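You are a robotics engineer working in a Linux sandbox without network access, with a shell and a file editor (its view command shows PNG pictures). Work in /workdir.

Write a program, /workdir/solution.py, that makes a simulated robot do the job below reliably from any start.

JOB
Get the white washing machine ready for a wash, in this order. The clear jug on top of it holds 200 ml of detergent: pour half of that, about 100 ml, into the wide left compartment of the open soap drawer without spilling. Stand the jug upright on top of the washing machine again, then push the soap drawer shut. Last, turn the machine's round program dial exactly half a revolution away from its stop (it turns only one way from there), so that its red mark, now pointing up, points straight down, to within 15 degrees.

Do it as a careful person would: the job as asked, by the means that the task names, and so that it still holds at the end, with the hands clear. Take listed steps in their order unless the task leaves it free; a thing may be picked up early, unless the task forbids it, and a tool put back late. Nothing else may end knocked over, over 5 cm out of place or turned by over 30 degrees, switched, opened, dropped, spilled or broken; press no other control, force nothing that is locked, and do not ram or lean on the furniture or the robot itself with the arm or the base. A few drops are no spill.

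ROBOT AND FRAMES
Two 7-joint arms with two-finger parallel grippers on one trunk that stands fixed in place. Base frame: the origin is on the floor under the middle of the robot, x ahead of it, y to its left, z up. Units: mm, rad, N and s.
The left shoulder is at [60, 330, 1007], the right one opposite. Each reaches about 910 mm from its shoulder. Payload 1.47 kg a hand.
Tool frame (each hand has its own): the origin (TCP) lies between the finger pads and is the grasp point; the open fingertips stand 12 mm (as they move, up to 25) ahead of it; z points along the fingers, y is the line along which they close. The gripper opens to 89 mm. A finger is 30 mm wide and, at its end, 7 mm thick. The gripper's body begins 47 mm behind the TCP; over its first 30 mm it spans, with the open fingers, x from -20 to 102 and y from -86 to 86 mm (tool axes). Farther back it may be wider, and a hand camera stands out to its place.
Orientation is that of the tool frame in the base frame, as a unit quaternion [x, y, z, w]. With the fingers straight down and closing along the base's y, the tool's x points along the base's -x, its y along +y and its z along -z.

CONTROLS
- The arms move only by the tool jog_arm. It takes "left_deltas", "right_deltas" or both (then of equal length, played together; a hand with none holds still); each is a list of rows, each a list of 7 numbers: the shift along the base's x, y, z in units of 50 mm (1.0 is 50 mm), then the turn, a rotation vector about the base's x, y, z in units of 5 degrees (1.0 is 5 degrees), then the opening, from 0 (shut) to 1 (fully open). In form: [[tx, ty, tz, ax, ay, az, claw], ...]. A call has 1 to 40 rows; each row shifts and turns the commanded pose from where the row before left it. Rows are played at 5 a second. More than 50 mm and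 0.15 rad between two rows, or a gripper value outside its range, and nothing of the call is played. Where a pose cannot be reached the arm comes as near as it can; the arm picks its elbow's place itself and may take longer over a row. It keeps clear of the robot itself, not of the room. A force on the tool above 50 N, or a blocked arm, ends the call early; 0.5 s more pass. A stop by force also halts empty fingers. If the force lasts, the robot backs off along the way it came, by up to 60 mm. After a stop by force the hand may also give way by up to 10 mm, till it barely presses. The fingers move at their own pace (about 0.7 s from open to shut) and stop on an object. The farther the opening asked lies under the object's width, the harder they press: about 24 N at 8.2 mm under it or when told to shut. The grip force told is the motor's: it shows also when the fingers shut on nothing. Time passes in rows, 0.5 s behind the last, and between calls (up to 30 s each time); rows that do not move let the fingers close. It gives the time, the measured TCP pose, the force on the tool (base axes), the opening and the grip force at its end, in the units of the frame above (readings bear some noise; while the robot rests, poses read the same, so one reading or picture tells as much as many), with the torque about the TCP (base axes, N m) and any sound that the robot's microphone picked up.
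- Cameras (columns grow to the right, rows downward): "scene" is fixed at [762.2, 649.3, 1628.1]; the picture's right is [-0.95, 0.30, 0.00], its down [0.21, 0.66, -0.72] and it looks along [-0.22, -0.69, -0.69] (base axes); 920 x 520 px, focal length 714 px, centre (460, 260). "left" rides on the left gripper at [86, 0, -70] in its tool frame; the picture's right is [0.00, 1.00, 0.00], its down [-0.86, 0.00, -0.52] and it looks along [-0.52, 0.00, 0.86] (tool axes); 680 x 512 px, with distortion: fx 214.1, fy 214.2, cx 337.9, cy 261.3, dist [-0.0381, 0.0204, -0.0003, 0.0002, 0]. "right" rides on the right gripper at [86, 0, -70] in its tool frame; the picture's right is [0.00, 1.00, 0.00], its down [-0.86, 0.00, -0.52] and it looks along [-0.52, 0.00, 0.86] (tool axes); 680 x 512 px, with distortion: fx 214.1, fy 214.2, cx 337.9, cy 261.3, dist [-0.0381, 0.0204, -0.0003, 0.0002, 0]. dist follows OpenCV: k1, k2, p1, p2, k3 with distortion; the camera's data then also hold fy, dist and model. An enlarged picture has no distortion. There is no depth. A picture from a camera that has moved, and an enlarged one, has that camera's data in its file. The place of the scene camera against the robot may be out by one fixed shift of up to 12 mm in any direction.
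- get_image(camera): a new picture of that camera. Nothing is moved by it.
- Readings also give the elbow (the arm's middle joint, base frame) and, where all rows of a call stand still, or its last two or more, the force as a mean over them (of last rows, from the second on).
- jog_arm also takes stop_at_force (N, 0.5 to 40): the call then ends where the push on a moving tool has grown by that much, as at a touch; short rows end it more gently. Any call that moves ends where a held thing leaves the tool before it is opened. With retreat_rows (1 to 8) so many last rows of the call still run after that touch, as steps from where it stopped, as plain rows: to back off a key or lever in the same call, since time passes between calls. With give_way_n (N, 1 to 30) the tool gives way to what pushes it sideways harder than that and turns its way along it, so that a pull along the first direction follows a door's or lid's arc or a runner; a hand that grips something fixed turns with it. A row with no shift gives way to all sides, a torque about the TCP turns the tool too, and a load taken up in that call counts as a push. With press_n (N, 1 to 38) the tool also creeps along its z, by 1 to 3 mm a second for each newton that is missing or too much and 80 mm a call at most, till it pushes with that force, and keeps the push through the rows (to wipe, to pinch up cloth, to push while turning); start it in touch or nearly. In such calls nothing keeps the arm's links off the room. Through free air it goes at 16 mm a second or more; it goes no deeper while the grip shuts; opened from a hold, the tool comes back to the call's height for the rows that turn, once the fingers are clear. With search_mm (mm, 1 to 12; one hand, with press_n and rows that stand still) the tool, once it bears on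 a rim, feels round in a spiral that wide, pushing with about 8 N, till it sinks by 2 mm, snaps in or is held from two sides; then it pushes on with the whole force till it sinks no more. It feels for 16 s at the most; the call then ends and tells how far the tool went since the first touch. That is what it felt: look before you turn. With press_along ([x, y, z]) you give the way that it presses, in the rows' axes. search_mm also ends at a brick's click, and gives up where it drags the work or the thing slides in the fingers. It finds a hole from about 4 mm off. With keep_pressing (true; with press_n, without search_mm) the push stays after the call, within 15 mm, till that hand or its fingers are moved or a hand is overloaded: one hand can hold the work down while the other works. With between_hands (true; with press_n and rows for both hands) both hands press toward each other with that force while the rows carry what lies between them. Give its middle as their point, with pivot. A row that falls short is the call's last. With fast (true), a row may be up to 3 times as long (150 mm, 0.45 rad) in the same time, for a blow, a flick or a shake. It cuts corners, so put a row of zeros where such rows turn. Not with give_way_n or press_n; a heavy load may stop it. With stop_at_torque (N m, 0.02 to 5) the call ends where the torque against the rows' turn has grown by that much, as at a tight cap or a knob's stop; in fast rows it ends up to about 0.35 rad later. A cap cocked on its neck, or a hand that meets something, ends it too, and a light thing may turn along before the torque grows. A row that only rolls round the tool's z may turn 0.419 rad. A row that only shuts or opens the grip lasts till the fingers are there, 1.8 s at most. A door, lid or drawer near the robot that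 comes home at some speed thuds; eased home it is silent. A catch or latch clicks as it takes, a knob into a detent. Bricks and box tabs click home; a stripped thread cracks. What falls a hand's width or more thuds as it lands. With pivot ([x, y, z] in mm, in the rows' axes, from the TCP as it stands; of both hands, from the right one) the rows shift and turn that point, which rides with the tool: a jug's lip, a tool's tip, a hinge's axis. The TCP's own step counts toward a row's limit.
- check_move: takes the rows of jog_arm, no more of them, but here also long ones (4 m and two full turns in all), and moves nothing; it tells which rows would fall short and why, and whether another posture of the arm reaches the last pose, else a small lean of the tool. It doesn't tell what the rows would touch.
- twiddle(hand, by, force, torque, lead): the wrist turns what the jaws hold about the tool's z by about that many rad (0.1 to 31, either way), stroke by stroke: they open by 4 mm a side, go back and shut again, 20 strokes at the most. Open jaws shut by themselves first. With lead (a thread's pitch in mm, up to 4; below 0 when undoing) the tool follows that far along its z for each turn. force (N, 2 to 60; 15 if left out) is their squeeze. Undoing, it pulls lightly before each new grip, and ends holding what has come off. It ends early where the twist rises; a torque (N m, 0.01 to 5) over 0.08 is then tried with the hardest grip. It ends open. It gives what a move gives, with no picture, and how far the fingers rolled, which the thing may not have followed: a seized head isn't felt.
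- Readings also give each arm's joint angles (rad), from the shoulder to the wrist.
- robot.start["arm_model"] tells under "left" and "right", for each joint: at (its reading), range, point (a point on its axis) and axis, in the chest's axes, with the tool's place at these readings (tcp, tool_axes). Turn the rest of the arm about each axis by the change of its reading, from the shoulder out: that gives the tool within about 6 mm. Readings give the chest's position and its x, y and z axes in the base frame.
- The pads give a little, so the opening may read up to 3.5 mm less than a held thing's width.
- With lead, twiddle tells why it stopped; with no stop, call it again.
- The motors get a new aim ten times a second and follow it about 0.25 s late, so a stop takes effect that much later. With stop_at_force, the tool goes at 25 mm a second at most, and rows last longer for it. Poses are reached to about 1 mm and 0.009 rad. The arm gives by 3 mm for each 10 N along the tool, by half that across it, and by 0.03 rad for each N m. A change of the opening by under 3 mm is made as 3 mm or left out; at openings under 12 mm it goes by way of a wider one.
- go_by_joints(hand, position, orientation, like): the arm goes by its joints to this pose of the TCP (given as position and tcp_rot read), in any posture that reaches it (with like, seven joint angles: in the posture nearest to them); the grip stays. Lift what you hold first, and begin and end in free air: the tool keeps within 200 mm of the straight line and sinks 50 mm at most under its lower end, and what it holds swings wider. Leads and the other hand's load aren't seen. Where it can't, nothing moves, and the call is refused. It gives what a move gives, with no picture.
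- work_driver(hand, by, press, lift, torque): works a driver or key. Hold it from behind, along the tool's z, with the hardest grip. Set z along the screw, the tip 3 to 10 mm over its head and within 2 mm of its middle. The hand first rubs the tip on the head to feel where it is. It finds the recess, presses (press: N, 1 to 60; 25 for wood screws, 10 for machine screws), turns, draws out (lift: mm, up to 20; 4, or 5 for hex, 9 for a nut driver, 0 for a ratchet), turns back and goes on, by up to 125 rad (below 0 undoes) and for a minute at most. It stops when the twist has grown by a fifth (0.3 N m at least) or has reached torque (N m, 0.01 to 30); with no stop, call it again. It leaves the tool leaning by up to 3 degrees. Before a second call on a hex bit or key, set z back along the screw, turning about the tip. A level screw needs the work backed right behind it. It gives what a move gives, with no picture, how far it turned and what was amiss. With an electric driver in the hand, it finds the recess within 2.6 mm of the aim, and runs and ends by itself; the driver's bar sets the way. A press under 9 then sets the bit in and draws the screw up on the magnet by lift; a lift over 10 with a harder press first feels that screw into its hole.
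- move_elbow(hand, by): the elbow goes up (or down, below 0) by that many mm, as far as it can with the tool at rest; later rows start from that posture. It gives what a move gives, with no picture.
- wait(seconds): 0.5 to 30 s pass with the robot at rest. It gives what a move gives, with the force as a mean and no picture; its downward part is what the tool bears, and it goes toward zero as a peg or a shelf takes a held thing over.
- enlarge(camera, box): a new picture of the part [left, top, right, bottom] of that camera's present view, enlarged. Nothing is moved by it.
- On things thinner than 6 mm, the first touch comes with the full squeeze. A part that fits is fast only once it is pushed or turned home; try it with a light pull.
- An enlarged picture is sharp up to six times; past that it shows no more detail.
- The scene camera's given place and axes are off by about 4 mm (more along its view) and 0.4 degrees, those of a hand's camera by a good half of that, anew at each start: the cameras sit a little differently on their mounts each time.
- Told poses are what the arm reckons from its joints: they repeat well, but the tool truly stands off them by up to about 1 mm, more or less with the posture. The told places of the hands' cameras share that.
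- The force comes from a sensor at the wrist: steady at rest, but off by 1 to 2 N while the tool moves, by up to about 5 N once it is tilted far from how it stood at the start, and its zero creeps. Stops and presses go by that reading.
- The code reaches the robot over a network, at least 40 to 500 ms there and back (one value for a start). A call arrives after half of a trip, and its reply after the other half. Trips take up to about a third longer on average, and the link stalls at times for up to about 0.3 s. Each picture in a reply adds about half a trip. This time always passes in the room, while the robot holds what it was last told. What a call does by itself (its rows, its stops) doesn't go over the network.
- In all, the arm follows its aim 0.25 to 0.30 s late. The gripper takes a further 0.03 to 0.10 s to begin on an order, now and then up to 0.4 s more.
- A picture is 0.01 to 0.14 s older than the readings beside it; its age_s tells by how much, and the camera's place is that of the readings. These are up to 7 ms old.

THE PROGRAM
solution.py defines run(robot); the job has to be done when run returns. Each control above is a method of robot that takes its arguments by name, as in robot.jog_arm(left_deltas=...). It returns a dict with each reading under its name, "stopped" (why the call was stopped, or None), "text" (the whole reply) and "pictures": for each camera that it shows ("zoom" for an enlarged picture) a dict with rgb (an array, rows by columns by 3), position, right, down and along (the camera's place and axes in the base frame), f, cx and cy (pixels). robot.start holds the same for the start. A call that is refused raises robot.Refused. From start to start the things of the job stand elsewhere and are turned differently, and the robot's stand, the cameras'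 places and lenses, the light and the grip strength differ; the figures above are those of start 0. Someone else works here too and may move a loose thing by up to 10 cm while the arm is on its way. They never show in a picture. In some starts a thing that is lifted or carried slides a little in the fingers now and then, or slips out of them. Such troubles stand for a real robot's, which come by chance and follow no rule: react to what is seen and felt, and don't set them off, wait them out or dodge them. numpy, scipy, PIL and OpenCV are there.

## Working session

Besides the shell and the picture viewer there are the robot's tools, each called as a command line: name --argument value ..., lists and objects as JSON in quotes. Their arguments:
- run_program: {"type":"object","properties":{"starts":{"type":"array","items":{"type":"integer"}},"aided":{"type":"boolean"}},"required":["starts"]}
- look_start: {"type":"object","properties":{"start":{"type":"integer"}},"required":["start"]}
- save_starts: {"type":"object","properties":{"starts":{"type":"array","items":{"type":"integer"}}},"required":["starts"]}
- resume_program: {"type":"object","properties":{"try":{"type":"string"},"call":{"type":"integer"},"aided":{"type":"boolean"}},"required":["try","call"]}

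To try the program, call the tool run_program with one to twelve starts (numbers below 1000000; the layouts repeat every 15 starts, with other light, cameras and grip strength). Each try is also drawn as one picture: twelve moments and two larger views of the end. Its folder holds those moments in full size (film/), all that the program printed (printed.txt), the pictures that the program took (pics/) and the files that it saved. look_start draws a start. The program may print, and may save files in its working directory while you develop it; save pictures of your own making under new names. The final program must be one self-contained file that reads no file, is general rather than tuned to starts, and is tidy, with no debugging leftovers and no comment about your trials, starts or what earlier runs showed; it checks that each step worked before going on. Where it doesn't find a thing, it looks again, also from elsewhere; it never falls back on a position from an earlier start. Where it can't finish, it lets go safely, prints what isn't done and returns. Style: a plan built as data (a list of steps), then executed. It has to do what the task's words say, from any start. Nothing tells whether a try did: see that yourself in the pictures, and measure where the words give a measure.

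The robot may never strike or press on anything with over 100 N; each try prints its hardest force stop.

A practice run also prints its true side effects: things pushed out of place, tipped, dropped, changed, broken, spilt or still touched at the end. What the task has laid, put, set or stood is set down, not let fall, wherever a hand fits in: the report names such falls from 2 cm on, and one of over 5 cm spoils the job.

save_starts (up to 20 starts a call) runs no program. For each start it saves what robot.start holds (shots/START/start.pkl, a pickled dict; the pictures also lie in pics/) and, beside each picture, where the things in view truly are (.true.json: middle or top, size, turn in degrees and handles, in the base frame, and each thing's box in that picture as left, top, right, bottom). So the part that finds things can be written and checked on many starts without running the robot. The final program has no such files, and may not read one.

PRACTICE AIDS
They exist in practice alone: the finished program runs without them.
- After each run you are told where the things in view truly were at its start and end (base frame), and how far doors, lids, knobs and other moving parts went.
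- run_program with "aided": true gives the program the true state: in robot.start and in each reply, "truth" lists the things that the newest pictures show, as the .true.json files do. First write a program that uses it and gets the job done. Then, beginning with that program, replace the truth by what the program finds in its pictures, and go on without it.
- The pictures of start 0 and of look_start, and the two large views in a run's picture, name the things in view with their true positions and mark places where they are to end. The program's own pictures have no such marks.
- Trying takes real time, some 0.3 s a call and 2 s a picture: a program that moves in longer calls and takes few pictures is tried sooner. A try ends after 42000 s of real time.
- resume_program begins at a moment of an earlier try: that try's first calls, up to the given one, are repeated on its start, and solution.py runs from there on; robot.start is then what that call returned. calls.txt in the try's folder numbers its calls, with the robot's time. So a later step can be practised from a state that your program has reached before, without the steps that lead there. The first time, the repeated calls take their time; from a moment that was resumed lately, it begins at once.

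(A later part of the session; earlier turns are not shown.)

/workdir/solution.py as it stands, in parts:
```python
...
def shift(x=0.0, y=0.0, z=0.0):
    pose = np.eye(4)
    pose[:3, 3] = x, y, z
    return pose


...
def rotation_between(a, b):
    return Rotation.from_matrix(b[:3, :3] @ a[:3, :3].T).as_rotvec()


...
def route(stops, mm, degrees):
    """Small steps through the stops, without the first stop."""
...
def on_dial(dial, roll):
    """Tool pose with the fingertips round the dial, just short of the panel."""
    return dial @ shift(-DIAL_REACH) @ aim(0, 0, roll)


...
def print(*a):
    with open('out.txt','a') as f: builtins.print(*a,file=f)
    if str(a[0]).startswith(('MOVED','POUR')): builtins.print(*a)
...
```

run_program --starts '[1,2,5,6,7,8,9,10,11,12,13,14]' --aided true

```text
start 1: the program ran to its end; ended at 277 s after 120 calls; force stops 0; side effects: none; picture: runs/013_start1/film.png
truly, at the start (base frame, mm): water jug middle [735.0, 48.0, 925.0], turned 133.0 degrees; washing machine soap drawer middle [537.0, 85.0, 770.0], slid to 160.0 (shut 0.0, open 200.0); washing machine top top [895.0, -100.0, 850.0], turned -90.0 degrees; washing machine program dial middle [606.0, -95.0, 776.0], turned to 0.0 degrees (shut 0.0, open 315.0); washing machine power button middle [614.0, -250.0, 760.0], slid to -0.0 (shut 0.0, open 2.0)
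truly, at the end (base frame, mm): water jug middle [733.0, 49.0, 925.0], turned 133.0 degrees; washing machine soap drawer middle [697.0, 85.0, 770.0], slid to -0.0 (shut 0.0, open 200.0); washing machine top top [895.0, -100.0, 850.0], turned -90.0 degrees; washing machine program dial middle [606.0, -95.0, 776.0], turned to 179.5 degrees (shut 0.0, open 315.0)
truly, parts that move: washing machine soap drawer slides from 0 (shut) to 200 (open) mm: 160 at the start, -0 to 160 on the way, -0 at the end; washing machine program dial turns from 0 (shut) to 315 (open) degrees: 0 at the start, 0 to 179.5 on the way, 179.5 at the end; washing machine power button slides from 0 (shut) to 2 (open) mm: -0 at the start, -0 to -0 on the way, -0 at the end; small spray bottle trigger turns from 0 (shut) to 20 (open) degrees: -0 at the start, -0 to -0 on the way, -0 at the end; towel warmer button slides from 0 (shut) to 3 (open) mm: -0 at the start, -0 to -0 on the way, -0 at the end; towel warmer lid turns from 0 (shut) to 95 (open) degrees: -0 at the start, -0 to -0 on the way, -0 at the end; washing machine door turns from 0 (shut) to 130 (open) degrees: 0 at the start, 0 to 0 on the way, 0 at the end; washing machine start button slides from 0 (shut) to 2 (open) mm: -0 at the start, -0 to -0 on the way, -0 at the end
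POUR 76.0 ml 57 5.7
POUR 79.76220053238687 ml 115 4.3

start 2: the program ran to its end; ended at 244 s after 121 calls; force stops 0; side effects: none; picture: runs/013_start2/film.png
truly, at the start (base frame, mm): water jug middle [758.0, 55.0, 925.0], turned 113.0 degrees; washing machine soap drawer middle [487.0, 86.0, 770.0], slid to 160.0 (shut 0.0, open 200.0); washing machine top top [845.0, -100.0, 850.0], turned -90.0 degrees; washing machine program dial middle [556.0, -95.0, 776.0], turned to 0.0 degrees (shut 0.0, open 315.0)
truly, at the end (base frame, mm): water jug middle [758.0, 57.0, 925.0], turned 112.0 degrees; washing machine soap drawer middle [647.0, 86.0, 770.0], slid to -0.0 (shut 0.0, open 200.0); washing machine top top [845.0, -100.0, 850.0], turned -90.0 degrees; washing machine program dial middle [556.0, -95.0, 776.0], turned to 179.8 degrees (shut 0.0, open 315.0)
truly, parts that move: washing machine soap drawer slides from 0 (shut) to 200 (open) mm: 160 at the start, -0 to 160 on the way, -0 at the end; washing machine program dial turns from 0 (shut) to 315 (open) degrees: 0 at the start, 0 to 179.8 on the way, 179.8 at the end; small spray bottle trigger turns from 0 (shut) to 20 (open) degrees: -0 at the start, -0 to -0 on the way, -0 at the end; towel warmer button slides from 0 (shut) to 3 (open) mm: -0 at the start, -0 to -0 on the way, -0 at the end; towel warmer lid turns from 0 (shut) to 95 (open) degrees: -0 at the start, -0 to -0 on the way, -0 at the end; washing machine power button slides from 0 (shut) to 2 (open) mm: -0 at the start, -0 to -0 on the way, -0 at the end; bath counter top right drawer slides from 0 (shut) to 376 (open) mm: 0 at the start, 0 to 0 on the way, 0 at the end; washing machine door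 turns from 0 (shut) to 130 (open) degrees: 0 at the start, 0 to 0 on the way, 0 at the end
POUR 76.0 ml 30 2.7
POUR 82.07808340727595 ml 105 3.8

start 5: the program ran to its end; ended at 284 s after 121 calls; force stops 0; side effects: none; picture: runs/013_start5/film.png
truly, at the start (base frame, mm): water jug middle [645.0, -111.0, 925.0], turned 148.0 degrees; washing machine soap drawer middle [487.0, 36.0, 770.0], slid to 160.0 (shut 0.0, open 200.0); washing machine top top [845.0, -150.0, 850.0], turned -90.0 degrees; washing machine program dial middle [556.0, -145.0, 776.0], turned to 0.0 degrees (shut 0.0, open 315.0)
truly, at the end (base frame, mm): water jug middle [644.0, -110.0, 925.0], turned 148.0 degrees; washing machine soap drawer middle [647.0, 36.0, 770.0], slid to -0.0 (shut 0.0, open 200.0); washing machine top top [845.0, -150.0, 850.0], turned -90.0 degrees; washing machine program dial middle [556.0, -145.0, 776.0], turned to 179.8 degrees (shut 0.0, open 315.0)
truly, parts that move: washing machine soap drawer slides from 0 (shut) to 200 (open) mm: 160 at the start, -0 to 160 on the way, -0 at the end; washing machine program dial turns from 0 (shut) to 315 (open) degrees: 0 at the start, 0 to 179.8 on the way, 179.8 at the end; washing machine power button slides from 0 (shut) to 2 (open) mm: -0 at the start, -0 to -0 on the way, -0 at the end; small spray bottle trigger turns from 0 (shut) to 20 (open) degrees: -0 at the start, -0 to -0 on the way, -0 at the end; washing machine start button slides from 0 (shut) to 2 (open) mm: -0 at the start, -0 to -0 on the way, -0 at the end; towel warmer button slides from 0 (shut) to 3 (open) mm: -0 at the start, -0 to -0 on the way, -0 at the end; washing machine door turns from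 0 (shut) to 130 (open) degrees: 0 at the start, 0 to 0 on the way, 0 at the end
POUR 76.0 ml 27 2.7
POUR 82.31765749778172 ml 108 2.6

start 6: the program ran to its end; ended at 249 s after 121 calls; force stops 0; side effects: none; picture: runs/013_start6/film.png
truly, at the start (base frame, mm): water jug middle [757.0, 104.0, 925.0], turned -170.0 degrees; washing machine soap drawer middle [537.0, 135.0, 770.0], slid to 160.0 (shut 0.0, open 200.0); washing machine top top [895.0, -50.0, 850.0], turned -90.0 degrees; washing machine program dial middle [606.0, -45.0, 776.0], turned to 0.0 degrees (shut 0.0, open 315.0)
truly, at the end (base frame, mm): water jug middle [755.0, 103.0, 925.0], turned -170.0 degrees; washing machine soap drawer middle [697.0, 135.0, 770.0], slid to 0.0 (shut 0.0, open 200.0); washing machine top top [895.0, -50.0, 850.0], turned -90.0 degrees; washing machine program dial middle [606.0, -45.0, 776.0], turned to 179.8 degrees (shut 0.0, open 315.0)
truly, parts that move: washing machine soap drawer slides from 0 (shut) to 200 (open) mm: 160 at the start, -0 to 160 on the way, 0 at the end; washing machine program dial turns from 0 (shut) to 315 (open) degrees: 0 at the start, 0 to 179.8 on the way, 179.8 at the end; small spray bottle trigger turns from 0 (shut) to 20 (open) degrees: -0 at the start, -0 to -0 on the way, -0 at the end; washing machine power button slides from 0 (shut) to 2 (open) mm: -0 at the start, -0 to -0 on the way, -0 at the end; washing machine start button slides from 0 (shut) to 2 (open) mm: -0 at the start, -0 to -0 on the way, -0 at the end; towel warmer button slides from 0 (shut) to 3 (open) mm: -0 at the start, -0 to -0 on the way, -0 at the end; washing machine door turns from 0 (shut) to 130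 (open) degrees: 0 at the start, 0 to 0 on the way, 0 at the end
POUR 76.0 ml 42 5.9
POUR 81.01330967169476 ml 111 4.5

start 7: the program ran to its end; ended at 249 s after 119 calls; force stops 0; side effects: none; picture: runs/013_start7/film.png
truly, at the start (base frame, mm): water jug middle [637.0, 29.0, 925.0], turned 139.0 degrees; washing machine soap drawer middle [487.0, 86.0, 770.0], slid to 160.0 (shut 0.0, open 200.0); washing machine top top [845.0, -100.0, 850.0], turned -90.0 degrees; washing machine program dial middle [556.0, -95.0, 776.0], turned to 0.0 degrees (shut 0.0, open 315.0); washing machine power button middle [564.0, -250.0, 760.0], slid to -0.0 (shut 0.0, open 2.0)
truly, at the end (base frame, mm): water jug middle [637.0, 36.0, 925.0], turned 125.0 degrees; washing machine soap drawer middle [647.0, 86.0, 770.0], slid to -0.0 (shut 0.0, open 200.0); washing machine top top [845.0, -100.0, 850.0], turned -90.0 degrees; washing machine program dial middle [556.0, -95.0, 776.0], turned to 179.9 degrees (shut 0.0, open 315.0)
truly, parts that move: washing machine soap drawer slides from 0 (shut) to 200 (open) mm: 160 at the start, -0 to 160 on the way, -0 at the end; washing machine program dial turns from 0 (shut) to 315 (open) degrees: 0 at the start, 0 to 179.9 on the way, 179.9 at the end; washing machine power button slides from 0 (shut) to 2 (open) mm: -0 at the start, -0 to -0 on the way, -0 at the end; small spray bottle trigger turns from 0 (shut) to 20 (open) degrees: -0 at the start, -0 to -0 on the way, -0 at the end; towel warmer button slides from 0 (shut) to 3 (open) mm: -0 at the start, -0 to -0 on the way, -0 at the end; washing machine start button slides from 0 (shut) to 2 (open) mm: -0 at the start, -0 to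 -0 on the way, -0 at the end; washing machine door turns from 0 (shut) to 130 (open) degrees: 0 at the start, 0 to 0 on the way, 0 at the end
POUR 76.0 ml 85 2.1
POUR 77.27772848269743 ml 103 2.6

start 8: the program ran to its end; ended at 248 s after 121 calls; force stops 0; side effects: none; picture: runs/013_start8/film.png
truly, at the start (base frame, mm): water jug middle [783.0, 21.0, 925.0], turned -86.0 degrees; washing machine soap drawer middle [487.0, 85.0, 770.0], slid to 160.0 (shut 0.0, open 200.0); washing machine top top [845.0, -100.0, 850.0], turned -90.0 degrees; washing machine program dial middle [556.0, -95.0, 776.0], turned to 0.0 degrees (shut 0.0, open 315.0)
truly, at the end (base frame, mm): water jug middle [783.0, 19.0, 925.0], turned -86.0 degrees; washing machine soap drawer middle [647.0, 85.0, 770.0], slid to -0.0 (shut 0.0, open 200.0); washing machine top top [845.0, -100.0, 850.0], turned -90.0 degrees; washing machine program dial middle [556.0, -95.0, 776.0], turned to 179.7 degrees (shut 0.0, open 315.0)
truly, parts that move: washing machine soap drawer slides from 0 (shut) to 200 (open) mm: 160 at the start, -0 to 160 on the way, -0 at the end; washing machine program dial turns from 0 (shut) to 315 (open) degrees: 0 at the start, 0 to 179.7 on the way, 179.7 at the end; washing machine power button slides from 0 (shut) to 2 (open) mm: -0 at the start, -0 to -0 on the way, -0 at the end; small spray bottle trigger turns from 0 (shut) to 20 (open) degrees: -0 at the start, -0 to -0 on the way, -0 at the end; washing machine start button slides from 0 (shut) to 2 (open) mm: -0 at the start, -0 to -0 on the way, -0 at the end; towel warmer button slides from 0 (shut) to 3 (open) mm: -0 at the start, -0 to -0 on the way,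 -0 at the end; washing machine door turns from 0 (shut) to 130 (open) degrees: 0 at the start, 0 to 0 on the way, 0 at the end
POUR 76.0 ml 29 1.4
POUR 82.16681455190772 ml 108 1.5

start 9: the program crashed; ended at 251 s after 110 calls; force stops 0; side effects: none; picture: runs/013_start9/film.png
truly, at the start (base frame, mm): water jug middle [777.0, 64.0, 925.0], turned 108.0 degrees; washing machine soap drawer middle [537.0, 85.0, 770.0], slid to 160.0 (shut 0.0, open 200.0); washing machine top top [895.0, -100.0, 850.0], turned -90.0 degrees; washing machine program dial middle [606.0, -95.0, 776.0], turned to 0.0 degrees (shut 0.0, open 315.0); washing machine power button middle [614.0, -250.0, 760.0], slid to -0.0 (shut 0.0, open 2.0)
truly, at the end (base frame, mm): water jug middle [782.0, 69.0, 925.0], turned 94.0 degrees; washing machine soap drawer middle [697.0, 85.0, 770.0], slid to -0.0 (shut 0.0, open 200.0); washing machine top top [895.0, -100.0, 850.0], turned -90.0 degrees; washing machine program dial middle [606.0, -95.0, 776.0], turned to 90.3 degrees (shut 0.0, open 315.0); washing machine power button middle [614.0, -250.0, 760.0], slid to -0.0 (shut 0.0, open 2.0); washing machine start button middle [614.0, -355.0, 760.0], slid to -0.0 (shut 0.0, open 2.0); sponge middle [850.0, -150.0, 866.0]; washing machine door middle [613.0, -102.0, 442.0], turned to 0.0 degrees (shut 0.0, open 130.0); small spray bottle middle [950.0, 50.0, 962.0], turned -90.0 degrees
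truly, parts that move: washing machine soap drawer slides from 0 (shut) to 200 (open) mm: 160 at the start, -0 to 160 on the way, -0 at the end; washing machine program dial turns from 0 (shut) to 315 (open) degrees: 0 at the start, 0 to 90.3 on the way, 90.3 at the end; washing machine power button slides from 0 (shut) to 2 (open) mm: -0 at the start, -0 to -0 on the way, -0 at the end; small spray bottle trigger turns from 0 (shut) to 20 (open) degrees: -0 at the start, -0 to -0 on the way, -0 at the end; towel warmer button slides from 0 (shut) to 3 (open) mm: -0 at the start, -0 to -0 on the way, -0 at the end; towel warmer lid turns from 0 (shut) to 95 (open) degrees: -0 at the start, -0 to -0 on the way, -0 at the end; bath counter top right drawer slides from 0 (shut) to 376 (open) mm: 0 at the start, 0 to 0 on the way, 0 at the end; washing machine door turns from 0 (shut) to 130 (open) degrees: 0 at the start, 0 to 0 on the way, 0 at the end
POUR 76.0 ml 29 3.0
POUR 82.13132209405501 ml 111 2.2
Traceback (most recent call last):
  File "solution.py", line 494, in run
    try: job(robot)
         ~~~^^^^^^^
  File "solution.py", line 587, in job
    a.set_opening(0.85);a.move(p[2]);shot('dial_after',a.name,dbox);print('dial',now(),a.joints)
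                        ~~~~~~^^^^^^
  File "solution.py", line 175, in move
    self.follow(route([self.pose, *stops], mm, degrees))
    ~~~~~~~~~~~^^^^^^^^^^^^^^^^^^^^^^^^^^^^^^^^^^^^^^^^^
  File "solution.py", line 172, in follow
    raise Unfinished(f"the {self.name} hand did not get where it was sent ({stopped or 'out of reach'})")
<run_path>.Unfinished: the left hand did not get where it was sent (out of reach)

start 10: the program ran to its end; ended at 245 s after 121 calls; force stops 0; side effects: none; picture: runs/013_start10/film.png
truly, at the start (base frame, mm): water jug middle [813.0, -48.0, 925.0], turned 82.0 degrees; washing machine soap drawer middle [537.0, 35.0, 770.0], slid to 160.0 (shut 0.0, open 200.0); washing machine top top [895.0, -150.0, 850.0], turned -90.0 degrees; washing machine program dial middle [606.0, -145.0, 776.0], turned to 0.0 degrees (shut 0.0, open 315.0)
truly, at the end (base frame, mm): water jug middle [820.0, -46.0, 925.0], turned 66.0 degrees; washing machine soap drawer middle [697.0, 35.0, 770.0], slid to 0.0 (shut 0.0, open 200.0); washing machine top top [895.0, -150.0, 850.0], turned -90.0 degrees; washing machine program dial middle [606.0, -145.0, 776.0], turned to 179.7 degrees (shut 0.0, open 315.0)
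truly, parts that move: washing machine soap drawer slides from 0 (shut) to 200 (open) mm: 160 at the start, -0 to 160 on the way, 0 at the end; washing machine program dial turns from 0 (shut) to 315 (open) degrees: 0 at the start, 0 to 179.7 on the way, 179.7 at the end; small spray bottle trigger turns from 0 (shut) to 20 (open) degrees: -0 at the start, -0 to -0 on the way, -0 at the end; towel warmer button slides from 0 (shut) to 3 (open) mm: -0 at the start, -0 to -0 on the way, -0 at the end; towel warmer lid turns from 0 (shut) to 95 (open) degrees: -0 at the start, -0 to -0 on the way, -0 at the end; washing machine power button slides from 0 (shut) to 2 (open) mm: -0 at the start, -0 to -0 on the way, -0 at the end; washing machine door turns from 0 (shut) to 130 (open) degrees: 0 at the start, 0 to 0 on the way, 0 at the end; washing machine start button slides from 0 (shut) to 2 (open) mm: -0 at the start, -0 to -0 on the way, -0 at the end
POUR 76.0 ml 42 5.4
POUR 81.05767524401064 ml 121 4.6

start 11: the program ran to its end; ended at 323 s after 141 calls; force stops 0; side effects: none; picture: runs/013_start11/film.png
truly, at the start (base frame, mm): water jug middle [733.0, 54.0, 925.0], turned 85.0 degrees; washing machine soap drawer middle [487.0, 135.0, 770.0], slid to 160.0 (shut 0.0, open 200.0); washing machine top top [845.0, -50.0, 850.0], turned -90.0 degrees; washing machine program dial middle [556.0, -45.0, 776.0], turned to 0.0 degrees (shut 0.0, open 315.0); washing machine power button middle [564.0, -200.0, 760.0], slid to -0.0 (shut 0.0, open 2.0); towel warmer button middle [732.0, 400.0, 868.0], slid to -0.0 (shut 0.0, open 3.0)
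truly, at the end (base frame, mm): water jug middle [733.0, 56.0, 925.0], turned 82.0 degrees; washing machine soap drawer middle [647.0, 135.0, 770.0], slid to 0.0 (shut 0.0, open 200.0); washing machine top top [845.0, -50.0, 850.0], turned -90.0 degrees; washing machine program dial middle [556.0, -45.0, 776.0], turned to 180.5 degrees (shut 0.0, open 315.0)
truly, parts that move: washing machine soap drawer slides from 0 (shut) to 200 (open) mm: 160 at the start, -0 to 160 on the way, 0 at the end; washing machine program dial turns from 0 (shut) to 315 (open) degrees: 0 at the start, 0 to 180.5 on the way, 180.5 at the end; washing machine power button slides from 0 (shut) to 2 (open) mm: -0 at the start, -0 to -0 on the way, -0 at the end; towel warmer button slides from 0 (shut) to 3 (open) mm: -0 at the start, -0 to -0 on the way, -0 at the end; small spray bottle trigger turns from 0 (shut) to 20 (open) degrees: -0 at the start, -0 to -0 on the way, -0 at the end; towel warmer lid turns from 0 (shut) to 95 (open) degrees: -0 at the start, -0 to -0 on the way, -0 at the end; washing machine door turns from 0 (shut) to 130 (open) degrees: 0 at the start, 0 to 0 on the way, 0 at the end; washing machine start button slides from 0 (shut) to 2 (open) mm: -0 at the start, -0 to -0 on the way, -0 at the end
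POUR 76.0 ml 35 2.3
POUR 81.6876663708962 ml 88 3.4
POUR 82.71694764862468 ml 116 2.8

start 12: the program ran to its end; ended at 261 s after 121 calls; force stops 0; side effects: none; picture: runs/013_start12/film.png
truly, at the start (base frame, mm): water jug middle [762.0, 48.0, 925.0], turned -72.0 degrees; washing machine soap drawer middle [487.0, 85.0, 770.0], slid to 160.0 (shut 0.0, open 200.0); washing machine top top [845.0, -100.0, 850.0], turned -90.0 degrees; washing machine program dial middle [556.0, -95.0, 776.0], turned to 0.0 degrees (shut 0.0, open 315.0)
truly, at the end (base frame, mm): water jug middle [762.0, 46.0, 925.0], turned -72.0 degrees; washing machine soap drawer middle [647.0, 85.0, 770.0], slid to -0.0 (shut 0.0, open 200.0); washing machine top top [845.0, -100.0, 850.0], turned -90.0 degrees; washing machine program dial middle [556.0, -95.0, 776.0], turned to 179.6 degrees (shut 0.0, open 315.0)
truly, parts that move: washing machine soap drawer slides from 0 (shut) to 200 (open) mm: 160 at the start, -0 to 160 on the way, -0 at the end; washing machine program dial turns from 0 (shut) to 315 (open) degrees: 0 at the start, 0 to 179.6 on the way, 179.6 at the end; small spray bottle trigger turns from 0 (shut) to 20 (open) degrees: -0 at the start, -0 to -0 on the way, -0 at the end; washing machine power button slides from 0 (shut) to 2 (open) mm: -0 at the start, -0 to -0 on the way, -0 at the end; washing machine start button slides from 0 (shut) to 2 (open) mm: -0 at the start, -0 to -0 on the way, -0 at the end; towel warmer button slides from 0 (shut) to 3 (open) mm: -0 at the start, -0 to -0 on the way, -0 at the end; washing machine door turns from 0 (shut) to 130 (open) degrees: 0 at the start, 0 to 0 on the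 way, 0 at the end
POUR 76.0 ml 35 2.1
POUR 81.66104702750667 ml 120 1.3

start 13: the program ran to its end; ended at 274 s after 133 calls; force stops 0; side effects: none; picture: runs/013_start13/film.png
truly, at the start (base frame, mm): water jug middle [687.0, 57.0, 925.0], turned -23.0 degrees; washing machine soap drawer middle [487.0, 85.0, 770.0], slid to 160.0 (shut 0.0, open 200.0); washing machine top top [845.0, -100.0, 850.0], turned -90.0 degrees; washing machine program dial middle [556.0, -95.0, 776.0], turned to 0.0 degrees (shut 0.0, open 315.0); washing machine power button middle [564.0, -250.0, 760.0], slid to -0.0 (shut 0.0, open 2.0)
truly, at the end (base frame, mm): water jug middle [671.0, 40.0, 925.0], turned -91.0 degrees; washing machine soap drawer middle [647.0, 85.0, 770.0], slid to -0.0 (shut 0.0, open 200.0); washing machine top top [845.0, -100.0, 850.0], turned -90.0 degrees; washing machine program dial middle [556.0, -95.0, 776.0], turned to 179.5 degrees (shut 0.0, open 315.0)
truly, parts that move: washing machine soap drawer slides from 0 (shut) to 200 (open) mm: 160 at the start, -0 to 160 on the way, -0 at the end; washing machine program dial turns from 0 (shut) to 315 (open) degrees: 0 at the start, 0 to 179.5 on the way, 179.5 at the end; washing machine power button slides from 0 (shut) to 2 (open) mm: -0 at the start, -0 to -0 on the way, -0 at the end; small spray bottle trigger turns from 0 (shut) to 20 (open) degrees: -0 at the start, -0 to -0 on the way, -0 at the end; towel warmer button slides from 0 (shut) to 3 (open) mm: -0 at the start, -0 to -0 on the way, -0 at the end; towel warmer lid turns from 0 (shut) to 95 (open) degrees: -0 at the start, -0 to -0 on the way, -0 at the end; washing machine start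 button slides from 0 (shut) to 2 (open) mm: -0 at the start, -0 to -0 on the way, -0 at the end; washing machine door turns from 0 (shut) to 130 (open) degrees: 0 at the start, 0 to 0 on the way, 0 at the end
POUR 76.0 ml 55 1.4
POUR 79.90417036379769 ml 106 2.0

start 14: the program ran to its end; ended at 252 s after 121 calls; force stops 0; side effects: none; picture: runs/013_start14/film.png
truly, at the start (base frame, mm): water jug middle [673.0, 104.0, 925.0], turned 129.0 degrees; washing machine soap drawer middle [437.0, 135.0, 770.0], slid to 160.0 (shut 0.0, open 200.0); washing machine top top [795.0, -50.0, 850.0], turned -90.0 degrees; washing machine program dial middle [506.0, -45.0, 776.0], turned to 0.0 degrees (shut 0.0, open 315.0); washing machine power button middle [514.0, -200.0, 760.0], slid to -0.0 (shut 0.0, open 2.0); washing machine start button middle [514.0, -305.0, 760.0], slid to -0.0 (shut 0.0, open 2.0); sponge middle [750.0, -100.0, 866.0]
truly, at the end (base frame, mm): water jug middle [674.0, 109.0, 925.0], turned 117.0 degrees; washing machine soap drawer middle [597.0, 135.0, 770.0], slid to 0.0 (shut 0.0, open 200.0); washing machine top top [795.0, -50.0, 850.0], turned -90.0 degrees; washing machine program dial middle [506.0, -45.0, 776.0], turned to 180.0 degrees (shut 0.0, open 315.0)
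truly, parts that move: washing machine soap drawer slides from 0 (shut) to 200 (open) mm: 160 at the start, -0 to 160 on the way, 0 at the end; washing machine program dial turns from 0 (shut) to 315 (open) degrees: 0 at the start, 0 to 180 on the way, 180 at the end; washing machine power button slides from 0 (shut) to 2 (open) mm: -0 at the start, -0 to -0 on the way, -0 at the end; washing machine start button slides from 0 (shut) to 2 (open) mm: -0 at the start, -0 to -0 on the way, -0 at the end; small spray bottle trigger turns from 0 (shut) to 20 (open) degrees: -0 at the start, -0 to -0 on the way, -0 at the end; towel warmer button slides from 0 (shut) to 3 (open) mm: -0 at the start, -0 to -0 on the way, -0 at the end; towel warmer lid turns from 0 (shut) to 95 (open) degrees: -0 at the start, -0 to -0 on the way, -0 at the end; washing machine door turns from 0 (shut) to 130 (open) degrees: 0 at the start, 0 to 0 on the way, 0 at the end
POUR 76.0 ml 40 5.5
POUR 81.20851818988466 ml 115 3.2
```

```bash
cd /workdir; for s in 7 9 10 14; do echo "== $s"; grep -v weigh runs/013_start$s/out.txt | cut -c1-130 | grep -v "dial gap\|^[369]0 \|click\|parked"; done
```

```text
== 7
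begin left 0.6 9 [-1.11 -0.47  1.89  1.7  -0.74  1.29  1.73] dq 0.07 True
grip swing 80 pitch 24 bearing 180
open      t=27 off [ 1. -0. -0.] tilt 0/0.1 yaw 139.0/139 gap 35.6 grip 0.2 F [2.9 2.4 1. ]
lifted    t=32 off [ 2. -1. -3.] tilt 3/0.4 yaw 140.0/139 gap 11.6 grip 28.0 F [ 3.3  2.6 -2.5]
up0       t=59 off [ 2. -0. -4.] tilt 4/0.6 yaw -179.0/-180 gap 11.6 grip 27.7 F [ 3.   1.2 -3.1]
t58       t=65 off [ 3. -3. -6.] tilt 61/57.7 yaw -172.0/-180 gap 11.6 grip 28.2 F [ 2.7  0.  -3.9]
tmax      t=77 off [ 3. -2. -6.] tilt 79/76.2 yaw -162.0/179 gap 11.6 grip 28.4 F [ 2.5 -0.2 -3.3]
up1       t=108 off [ 2. -2. -6.] tilt 8/0.3 yaw -176.0/-180 gap 11.6 grip 28.5 F [ 2.9  1.1 -2.2]
POUR 76.0 ml 85 2.1
t58       t=115 off [ 3. -3. -6.] tilt 60/57.5 yaw -173.0/180 gap 11.6 grip 27.6 F [ 2.8 -0.2 -3. ]
tmax      t=127 off [ 3. -2. -6.] tilt 80/77.6 yaw -159.0/180 gap 11.6 grip 27.9 F [ 2.9 -0.3 -3.4]
up1       t=159 off [ 2. -3. -6.] tilt 8/0.2 yaw -176.0/-180 gap 11.6 grip 28.0 F [ 2.9  1.1 -1.9]
POUR 77.27772848269743 ml 103 2.6
back      t=164 off [ 3. -3. -6.] tilt 8/0.1 yaw 143.0/139 gap 11.6 grip 27.3 F [ 3.3  2.5 -2.2]
   >> jog_arm stopped in row 10 (left hand): the force on the tool changed by as much as was asked; the 
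down 12.1730534276968
free      t=168 off [  5.  -6. -12.] tilt 0/0.1 yaw 125.0/139 gap 35.6 grip 0.0 F [3.3 2.5 0.7]
begin right 0.89 5 [ 0.89 -0.41  0.15  2.31 -0.68  0.55  0.99] dq 0.04 True
   >> jog_arm stopped in row 13 (right hand): the force on the tool changed by as much as was asked; the
pushed 10.50369771853525
drawer -0.0
begin left 0.75 5 [-0.15  0.44  1.36  2.02 -2.12  1.46  2.06] dq 0.05 True
dial 89.7 [ 0.39  1.15  0.72  1.89 -2.56  1.79  2.5 ]
dial 179.9 [ 0.4   1.14  0.7   1.88 -2.55  1.79  2.52]
== 9
begin left 0.55 6 [-0.97  0.94  2.05  2.22 -1.96  1.51  1.61] dq 0.02 True
grip swing 80 pitch 24 bearing 90
open      t=32 off [-0. -1. -0.] tilt 0/0.1 yaw 108.0/108 gap 35.9 grip 0.1 F [ 2.9  0.6 -3.4]
lifted    t=37 off [ 1. -1. -1.] tilt 1/0.3 yaw 108.0/108 gap 11.5 grip 27.9 F [ 2.9  0.7 -6.6]
up0       t=67 off [ 2. -2.  0.] tilt 1/0.4 yaw 90.0/90 gap 11.5 grip 27.8 F [ 2.6 -0.2 -7.1]
t58       t=74 off [ 2. -2.  2.] tilt 59/58.1 yaw 90.0/91 gap 11.5 grip 28.2 F [ 2.7  1.  -6.5]
tmax      t=86 off [ 3. -2.  2.] tilt 77/75.8 yaw 89.0/89 gap 11.5 grip 27.5 F [ 3.1  1.5 -6.9]
up1       t=119 off [ 2. -2.  1.] tilt 2/0.5 yaw 89.0/90 gap 11.5 grip 27.9 F [ 2.5  0.  -6.9]
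POUR 76.0 ml 29 3.0
t58       t=126 off [ 3. -2. -3.] tilt 59/57.8 yaw 93.0/90 gap 11.5 grip 27.6 F [ 3.   1.1 -6.4]
tmax      t=142 off [ 3. -2. -3.] tilt 84/82.3 yaw 107.0/91 gap 11.5 grip 27.4 F [ 2.9  1.8 -5.8]
up1       t=177 off [ 2. -4. -5.] tilt 8/0.2 yaw 94.0/90 gap 11.5 grip 27.8 F [ 2.6  0.1 -5.7]
POUR 82.13132209405501 ml 111 2.2
back      t=183 off [ 2. -3. -7.] tilt 8/0.4 yaw 112.0/108 gap 11.5 grip 27.9 F [ 2.8  0.8 -5.6]
   >> jog_arm stopped in row 10 (left hand): the force on the tool changed by as much as was asked; the 
down 12.873053427696846
free      t=188 off [  3.  -6. -13.] tilt 0/0.1 yaw 94.0/108 gap 35.5 grip 0.0 F [ 2.9  0.9 -3.7]
begin right 0.9 5 [ 0.56 -0.34  0.35  2.27 -0.5   0.43  0.79] dq 0.01 True
   >> jog_arm stopped in row 13 (right hand): the force on the tool changed by as much as was asked; the
pushed 10.403697718535227
drawer -0.0
begin left 0.81 5 [ 0.11  0.35  0.96  1.89 -2.09  1.25  2.11] dq 0.03 True
== 10
begin left 0.59 6 [-1.05  0.97  1.98  2.2  -1.97  0.97  1.36] dq 0.02 True
grip swing 80 pitch 24 bearing 90
open      t=26 off [ 0. -0. -1.] tilt 0/0.4 yaw 82.0/82 gap 35.7 grip 0.2 F [-0.3  0.3 -0.1]
lifted    t=30 off [ 1. -0. -2.] tilt 2/0.5 yaw 82.0/82 gap 11.8 grip 28.2 F [ 0.   0.6 -4. ]
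up0       t=58 off [ 1. -0. -1.] tilt 1/0.3 yaw 89.0/90 gap 11.8 grip 27.7 F [ 0.   0.  -3.7]
t58       t=63 off [ 1. -2. -4.] tilt 60/58.0 yaw 91.0/90 gap 11.8 grip 27.8 F [ 0.1  0.5 -3.5]
tmax      t=74 off [ 1. -1. -5.] tilt 77/75.8 yaw 92.0/90 gap 11.8 grip 27.8 F [-0.3  0.  -3.1]
up1       t=105 off [ 1. -4. -7.] tilt 8/0.8 yaw 93.0/90 gap 11.8 grip 28.2 F [-0.4  0.1 -3. ]
POUR 76.0 ml 42 5.4
t58       t=110 off [ 2. -4. -6.] tilt 60/57.9 yaw 97.0/90 gap 11.8 grip 28.0 F [-0.6  0.  -2.6]
tmax      t=125 off [ 2. -4. -6.] tilt 83/80.8 yaw 116.0/89 gap 11.8 grip 27.7 F [-0.3  0.  -2. ]
up1       t=156 off [ 1. -4. -6.] tilt 8/0.1 yaw 93.0/90 gap 11.8 grip 27.2 F [ 0.  -0.1 -2.1]
POUR 81.05767524401064 ml 121 4.6
back      t=162 off [ 2. -4. -6.] tilt 8/0.2 yaw 86.0/82 gap 11.8 grip 27.7 F [-0.6  0.3 -2.3]
   >> jog_arm stopped in row 10 (left hand): the force on the tool changed by as much as was asked; the 
down 12.473053427696868
free      t=167 off [  3.  -6. -13.] tilt 0/0.0 yaw 66.0/82 gap 35.7 grip 0.0 F [-0.3  0.2  0.1]
begin left 0.9 3 [ 0.54 -0.53  0.36  2.33 -0.67  0.82  1.25] dq 0.03 True
   >> jog_arm stopped in row 11 (left hand): the force on the tool changed by as much as was asked; the 
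pushed 8.509903001713042
drawer 0.0
begin left 0.84 5 [ 0.31  0.49  0.87  1.72 -2.1   1.33  2.04] dq 0.05 True
dial 89.7 [ 0.61  1.18  0.51  1.55 -2.44  1.57  2.51]
dial 179.7 [ 0.63  1.16  0.48  1.55 -2.42  1.55  2.52]
== 14
begin left 0.61 9 [-0.37 -0.62  1.02  2.25 -0.71  0.86  1.58] dq 0.01 True
grip swing 80 pitch 24 bearing 180
open      t=26 off [-1.  1. -0.] tilt 0/0.1 yaw 129.0/129 gap 36.0 grip 0.2 F [ 0.  -0.1 -0.1]
lifted    t=30 off [ 2.  1. -2.] tilt 1/0.3 yaw 129.0/129 gap 11.7 grip 28.0 F [-0.1 -0.2 -3.2]
up0       t=58 off [ 2.  0. -2.] tilt 1/0.3 yaw -180.0/-180 gap 11.7 grip 28.0 F [-0.1  0.  -3.6]
t58       t=64 off [ 2.  0. -2.] tilt 59/57.8 yaw 179.0/180 gap 11.7 grip 27.5 F [-0.2 -0.4 -3.6]
tmax      t=76 off [ 2.  1. -2.] tilt 77/76.0 yaw 179.0/-180 gap 11.7 grip 27.5 F [-0.3  0.2 -3.5]
up1       t=107 off [ 2.  1. -2.] tilt 1/0.2 yaw 180.0/180 gap 11.7 grip 28.3 F [-0.1 -0.1 -3. ]
POUR 76.0 ml 40 5.5
t58       t=113 off [ 2.  0. -3.] tilt 59/57.9 yaw -178.0/-179 gap 11.7 grip 28.0 F [ 0.6  0.1 -3.4]
tmax      t=128 off [ 2.  0. -4.] tilt 83/81.3 yaw -173.0/-179 gap 11.7 grip 27.8 F [-0.3 -0.2 -2.8]
up1       t=161 off [ 3. -1. -5.] tilt 6/0.3 yaw -177.0/180 gap 11.7 grip 27.7 F [-0.1 -0.3 -2.3]
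POUR 81.20851818988466 ml 115 3.2
back      t=166 off [ 2. -2. -6.] tilt 8/0.0 yaw 133.0/129 gap 11.7 grip 28.5 F [ 0.1 -0.1 -2.2]
   >> jog_arm stopped in row 10 (left hand): the force on the tool changed by as much as was asked; the 
down 12.473053427696868
free      t=171 off [  4.  -5. -12.] tilt 0/0.4 yaw 117.0/129 gap 35.7 grip 0.1 F [ 0.2  0.1 -0.1]
begin left 0.72 5 [ 1.31 -0.6   0.02  2.32 -0.82  1.69  1.87] dq 0.06 True
   >> jog_arm stopped in row 12 (left hand): the force on the tool changed by as much as was asked; the 
pushed 10.403697718535284
drawer 0.0
begin right 0.66 0 [-0.07 -0.53  0.83  2.45 -1.85  0.66  2.13] dq 0.04 True
dial 90.6 [ 0.25  0.93  0.64  2.38 -2.53  1.93  2.51]
dial 180.0 [ 0.26  0.91  0.63  2.39 -2.52  1.91  2.51]
```

```bash
cd /workdir; for s in 1 2 5 6 8 11 12 13; do echo "== $s"; grep "^grip swing\|^tmax\|^up0\|^back\|POUR\|False\|pinch\|after turn" runs/013_start$s/out.txt | cut -c1-100; done; tail -12 runs/013_start9/calls.txt | cut -c1-300
```

```text
== 1
grip swing 80 pitch 24 bearing 90
up0       t=67 off [ 2.  0. -1.] tilt 2/0.3 yaw 90.0/90 gap 11.5 grip 28.0 F [ 0.3  0.2 -3.4]
tmax      t=86 off [ 1.  1. -0.] tilt 77/76.2 yaw 90.0/91 gap 11.5 grip 27.6 F [ 0.2  0.6 -3.3]
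POUR 76.0 ml 57 5.7
tmax      t=141 off [ 2.  0. -1.] tilt 81/79.9 yaw 89.0/90 gap 11.5 grip 28.4 F [ 0.3 -0.1 -2.9]
POUR 79.76220053238687 ml 115 4.3
back      t=181 off [ 2.  0. -2.] tilt 1/0.3 yaw 133.0/133 gap 11.5 grip 27.8 F [ 0.1  0.  -2.4]
== 2
grip swing 80 pitch 24 bearing 180
up0       t=56 off [ 1. -1. -1.] tilt 2/0.6 yaw 180.0/-180 gap 11.5 grip 26.4 F [ 0.7 -0.6 -2.8]
tmax      t=73 off [ 1. -0. -0.] tilt 77/76.0 yaw 178.0/179 gap 11.5 grip 26.3 F [ 0.8 -0.2 -2.8]
POUR 76.0 ml 30 2.7
tmax      t=125 off [ 2. -1. -1.] tilt 83/81.8 yaw 179.0/-179 gap 11.5 grip 26.1 F [ 0.7  0.3 -2.4]
POUR 82.07808340727595 ml 105 3.8
back      t=163 off [ 2. -0. -1.] tilt 1/0.3 yaw 113.0/113 gap 11.5 grip 25.9 F [ 0.5  0.  -1. ]
== 5
grip swing 80 pitch 24 bearing 180
up0       t=69 off [ 2. -1. -1.] tilt 1/0.3 yaw 180.0/180 gap 11.7 grip 27.3 F [ 0.2  0.9 -1.9]
tmax      t=88 off [ 1. -1. -1.] tilt 77/76.1 yaw 180.0/-180 gap 11.7 grip 28.3 F [ 0.4  0.3 -1.8]
POUR 76.0 ml 27 2.7
tmax      t=145 off [ 1. -1. -1.] tilt 83/82.4 yaw 180.0/-180 gap 11.7 grip 27.5 F [ 0.3  0.4 -1.2]
POUR 82.31765749778172 ml 108 2.6
back      t=188 off [ 1. -1. -3.] tilt 1/0.3 yaw 148.0/148 gap 11.7 grip 28.1 F [-0.7  0.9 -1. ]
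== 6
grip swing 80 pitch 24 bearing 180
up0       t=58 off [ 2.  1. -2.] tilt 1/0.3 yaw -180.0/-179 gap 11.5 grip 27.4 F [ 0.1 -0.2 -3. ]
tmax      t=76 off [ 1.  0. -2.] tilt 77/75.7 yaw -179.0/-178 gap 11.5 grip 28.1 F [ 0.2  0.1 -3. ]
POUR 76.0 ml 42 5.9
tmax      t=128 off [ 2.  0. -2.] tilt 82/80.9 yaw -180.0/180 gap 11.5 grip 28.4 F [ 0.2  0.2 -2.5]
POUR 81.01330967169476 ml 111 4.5
back      t=166 off [ 1.  0. -2.] tilt 1/0.4 yaw -170.0/-170 gap 11.5 grip 27.5 F [ 0.4  0.  -2.1]
== 8
grip swing 80 pitch 24 bearing 270
up0       t=57 off [ 2. -1. -1.] tilt 1/0.1 yaw -90.0/-90 gap 11.6 grip 24.5 F [-0.7 -0.3 -1.6]
tmax      t=74 off [ 2. -1. -1.] tilt 77/75.9 yaw -89.0/-88 gap 11.6 grip 23.6 F [-0.9 -0.1 -1.7]
POUR 76.0 ml 29 1.4
tmax      t=126 off [ 1. -1. -1.] tilt 83/82.0 yaw -90.0/-90 gap 11.6 grip 23.3 F [-1.  -0.4 -1.2]
POUR 82.16681455190772 ml 108 1.5
back      t=164 off [ 1. -1. -1.] tilt 1/0.5 yaw -86.0/-86 gap 11.6 grip 24.4 F [-0.5 -0.6 -0.6]
== 11
grip swing 80 pitch 24 bearing 180
up0       t=64 off [ 2. -1. -1.] tilt 1/0.3 yaw 180.0/180 gap 11.5 grip 27.8 F [-0.3  0.7 -4.1]
tmax      t=82 off [ 2. -1. -1.] tilt 77/76.1 yaw -179.0/-180 gap 11.5 grip 28.1 F [ 0.3  1.2 -3.9]
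POUR 76.0 ml 35 2.3
tmax      t=137 off [ 1. -1. -0.] tilt 83/81.7 yaw -177.0/-178 gap 11.5 grip 28.1 F [ 0.5  1.3 -2.9]
POUR 81.6876663708962 ml 88 3.4
tmax      t=193 off [ 1. -1. -1.] tilt 84/82.6 yaw 180.0/178 gap 11.5 grip 28.2 F [ 0.6  0.9 -2.6]
POUR 82.71694764862468 ml 116 2.8
back      t=234 off [ 2. -1. -4.] tilt 3/0.4 yaw 87.0/85 gap 11.5 grip 27.3 F [-1.6  0.9 -2.4]
== 12
grip swing 80 pitch 24 bearing 270
up0       t=62 off [ 2.  1. -2.] tilt 1/0.4 yaw -90.0/-90 gap 11.5 grip 27.9 F [-0.1  1.5 -4.7]
tmax      t=79 off [ 1.  0. -1.] tilt 77/75.9 yaw -92.0/-90 gap 11.5 grip 27.8 F [-0.3  1.5 -3.9]
POUR 76.0 ml 35 2.1
tmax      t=133 off [ 1.  0. -1.] tilt 83/81.7 yaw -90.0/-88 gap 11.5 grip 27.9 F [ 0.   1.5 -2.8]
POUR 81.66104702750667 ml 120 1.3
back      t=171 off [ 1. -0. -1.] tilt 1/0.1 yaw -72.0/-72 gap 11.5 grip 28.0 F [-0.3  1.4 -3.2]
== 13
pinch gap 8.0 [0.6 0.  0.3]
after turning [ 5.97 -0.    0.  ] -92.0 -95.0
grip swing 80 pitch 24 bearing 270
up0       t=84 off [ 3. -1. -2.] tilt 1/0.1 yaw -89.0/-90 gap 11.5 grip 26.8 F [-0.3  0.1 -3.8]
tmax      t=102 off [ 3. -1. -4.] tilt 77/76.0 yaw -83.0/-89 gap 11.5 grip 26.9 F [ 0.   0.1 -3.4]
POUR 76.0 ml 55 1.4
tmax      t=152 off [ 2. -1. -4.] tilt 81/80.0 yaw -81.0/-88 gap 11.5 grip 27.0 F [ 0.   0.3 -2.8]
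POUR 79.90417036379769 ml 106 2.0
back      t=188 off [ 3. -1. -2.] tilt 1/0.1 yaw -91.0/-92 gap 11.5 grip 27.2 F [-0.2  0.6 -2.5]
99 228.1 s go_by_joints
100 230.6 s jog_arm
101 230.9 s enlarge
102 233.5 s jog_arm
103 233.8 s enlarge
104 234.9 s jog_arm
105 237.2 s jog_arm
106 239.6 s jog_arm
107 242.0 s jog_arm
108 244.5 s jog_arm
109 247.4 s jog_arm
110 250.8 s jog_arm
```

```bash
cd /workdir; tail -9 runs/013_start9/out.txt | cut -c1-200; ls runs/013_start9; for s in 1 2 5 6 7 8 10 11 12 13 14; do echo $s $(grep "^90 " runs/013_start$s/out.txt | cut -c1-60) $(grep "^dial 1" runs/013_start$s/out.txt); done
```

```text
pushed 10.403697718535227
drawer -0.0
begin left 0.81 5 [ 0.11  0.35  0.96  1.89 -2.09  1.25  2.11] dq 0.03 True
dial gap 50.7 [ 3.5  1.3 -5. ]
30 [-1.   6.8 -4.1] [-0.05, -0.48, -0.56] 50.7
   >> jog_arm heard: click
60 [-5.9 10.4 -2.4] [-0.06, -1.38, 0.44] 50.7
   >> jog_arm heard: click
90 [-10.8  17.2   3.3] [-0.07, -0.8, 0.2] 50.7
calls.txt
film
film.png
log.pkl
out.txt
pics
printed.txt
solution.py
1 90 [-9.9 7.4 5.7] [-0.02, -0.41, 0.08] 50.8 90 [-10.6 5. 4.8] [0.12, 0.15, 0.1] 50.8 dial 179.5 [ 0.49 1.09 0.53 1.75 -2.49 1.6 2.57]
2 90 [-8.4 7. 6.7] [0.01, 0.6, 0.2] 50.8 90 [-7.5 6.7 3.8] [-0.03, -0.04, 0.15] 50.8 dial 179.8 [ 0.41 1.13 0.69 1.88 -2.54 1.78 2.53]
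5 90 [-10.9 7.7 1.1] [-0.04, -0.25, 0.48] 50.7 90 [-8.5 3.4 3.9] [-0.01, 0.57, 0.45] 50.7 dial 179.8 [ 0.63 1.13 0.55 1.69 -2.39 1.67 2.53]
6 90 [-10.6 -2.7 7.6] [0.11, -0.45, -0.54] 49.9 90 [-8.3 -3.1 5.7] [0.05, 0.03, 0.35] 49.9 dial 179.8 [ 0.37 0.86 0.37 2.15 -2.55 1.58 2.55]
7 90 [-5. 10.2 6.5] [0.02, 0.51, -0.4] 50.8 90 [-5.4 10.3 8.6] [-0.04, 0.2, -0.49] 50.8 dial 179.9 [ 0.4 1.14 0.7 1.88 -2.55 1.79 2.52]
8 90 [-7.7 8.8 2.9] [-0.01, -0.71, 0.1] 50.8 90 [-7.9 9.7 3.3] [-0.01, -0.56, 0.15] 50.8 dial 179.7 [ 0.41 1.15 0.7 1.88 -2.56 1.81 2.52]
10 90 [-6.9 8.8 0.9] [0.16, 0.3, 0.08] 50.9 90 [-9.6 9.8 5.8] [0.0, 0.01, 0.02] 50.9 dial 179.7 [ 0.63 1.16 0.48 1.55 -2.42 1.55 2.52]
11 90 [-8.2 -2.4 4.7] [0.02, 0.05, 0.21] 49.9 90 [-5.8 0.1 7.1] [0.04, -0.15, 0.0] 49.9 dial 180.5 [ 0.4 0.83 0.43 2.27 -2.48 1.7 2.57]
12 90 [-9.7 3.4 6.6] [-0.02, 0.09, 0.09] 50.8 90 [-4.7 2.5 6.7] [0.0, -0.13, 0.1] 50.8 dial 179.6 [ 0.4 1.13 0.7 1.9 -2.55 1.79 2.52]
13 90 [-8.1 1.5 3.6] [0.06, -0.76, 0.04] 50.8 90 [-2.9 -0.9 3.9] [0.01, -0.13, 0.01] 50.8 dial 179.5 [ 0.4 1.13 0.7 1.9 -2.54 1.79 2.52]
14 90 [-8.9 -2.8 10.5] [0.18, -0.56, -0.57] 50.1 90 [-5.9 -7.5 7.3] [0.16, 0.11, 0.48] 50.1 dial 180.0 [ 0.26 0.91 0.63 2.39 -2.52 1.91 2.51]
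```

View /workdir/runs/013_start9/film.png

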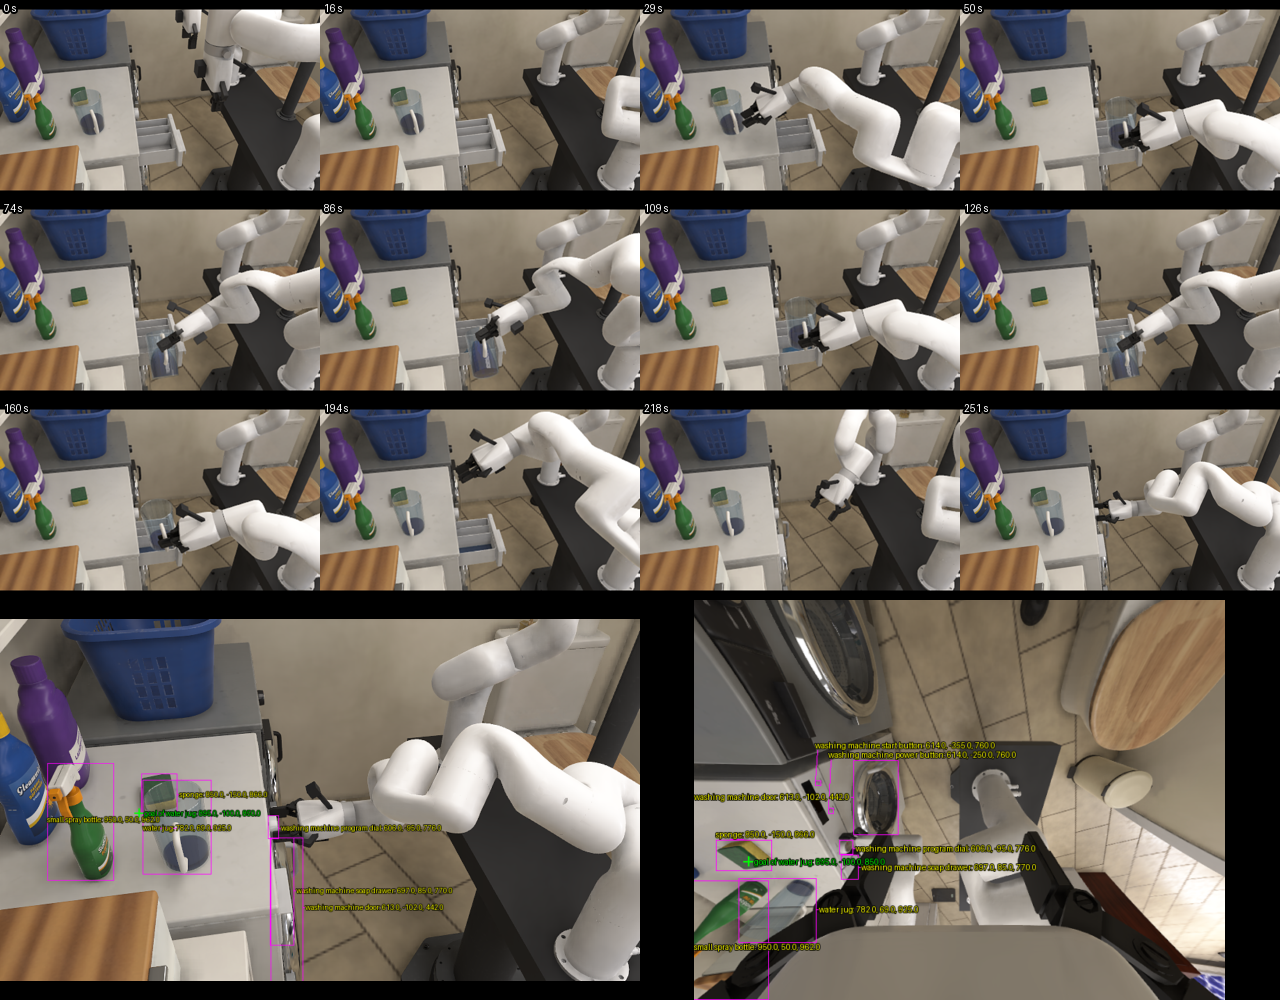

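```bash
cd /workdir; cat > work/t_dial.py <<'E'

np.set_printoptions(precision=2,suppress=True,linewidth=200)
def run(robot):
    print(list(robot.start.keys())[-8:])
    def P(r):
        T=shift(*r['left_position']);T[:3,:3]=Rotation.from_quat(r['left_tcp_rot']).as_matrix();return T
    dial=shift(616,-95,776);p=P(robot.start);print(p[:3,3]-on_dial(dial,90)[:3,3],np.degrees(rotation_between(on_dial(dial,90),p)),robot.start['left_wrist_force'],robot.start['left_joint angles'])
    R=route([p,on_dial(dial,0)],35,7)
    rows=[[*map(float,(b[:3,3]-a[:3,3])/50),*map(float,np.degrees(rotation_between(a,b))/5),0.85] for a,b in zip([p,*R],R)]
    r=robot.jog_arm(left_deltas=rows);p=P(r);print(p[:3,3]-on_dial(dial,0)[:3,3],np.degrees(rotation_between(on_dial(dial,0),p)),r['left_wrist_force'],r['left_joint angles'],r['text'][-300:])
E
cat src/{a_head,b_arm,c_paths,d_view}.py work/t_dial.py > solution.py
```

```text
(no output)
```

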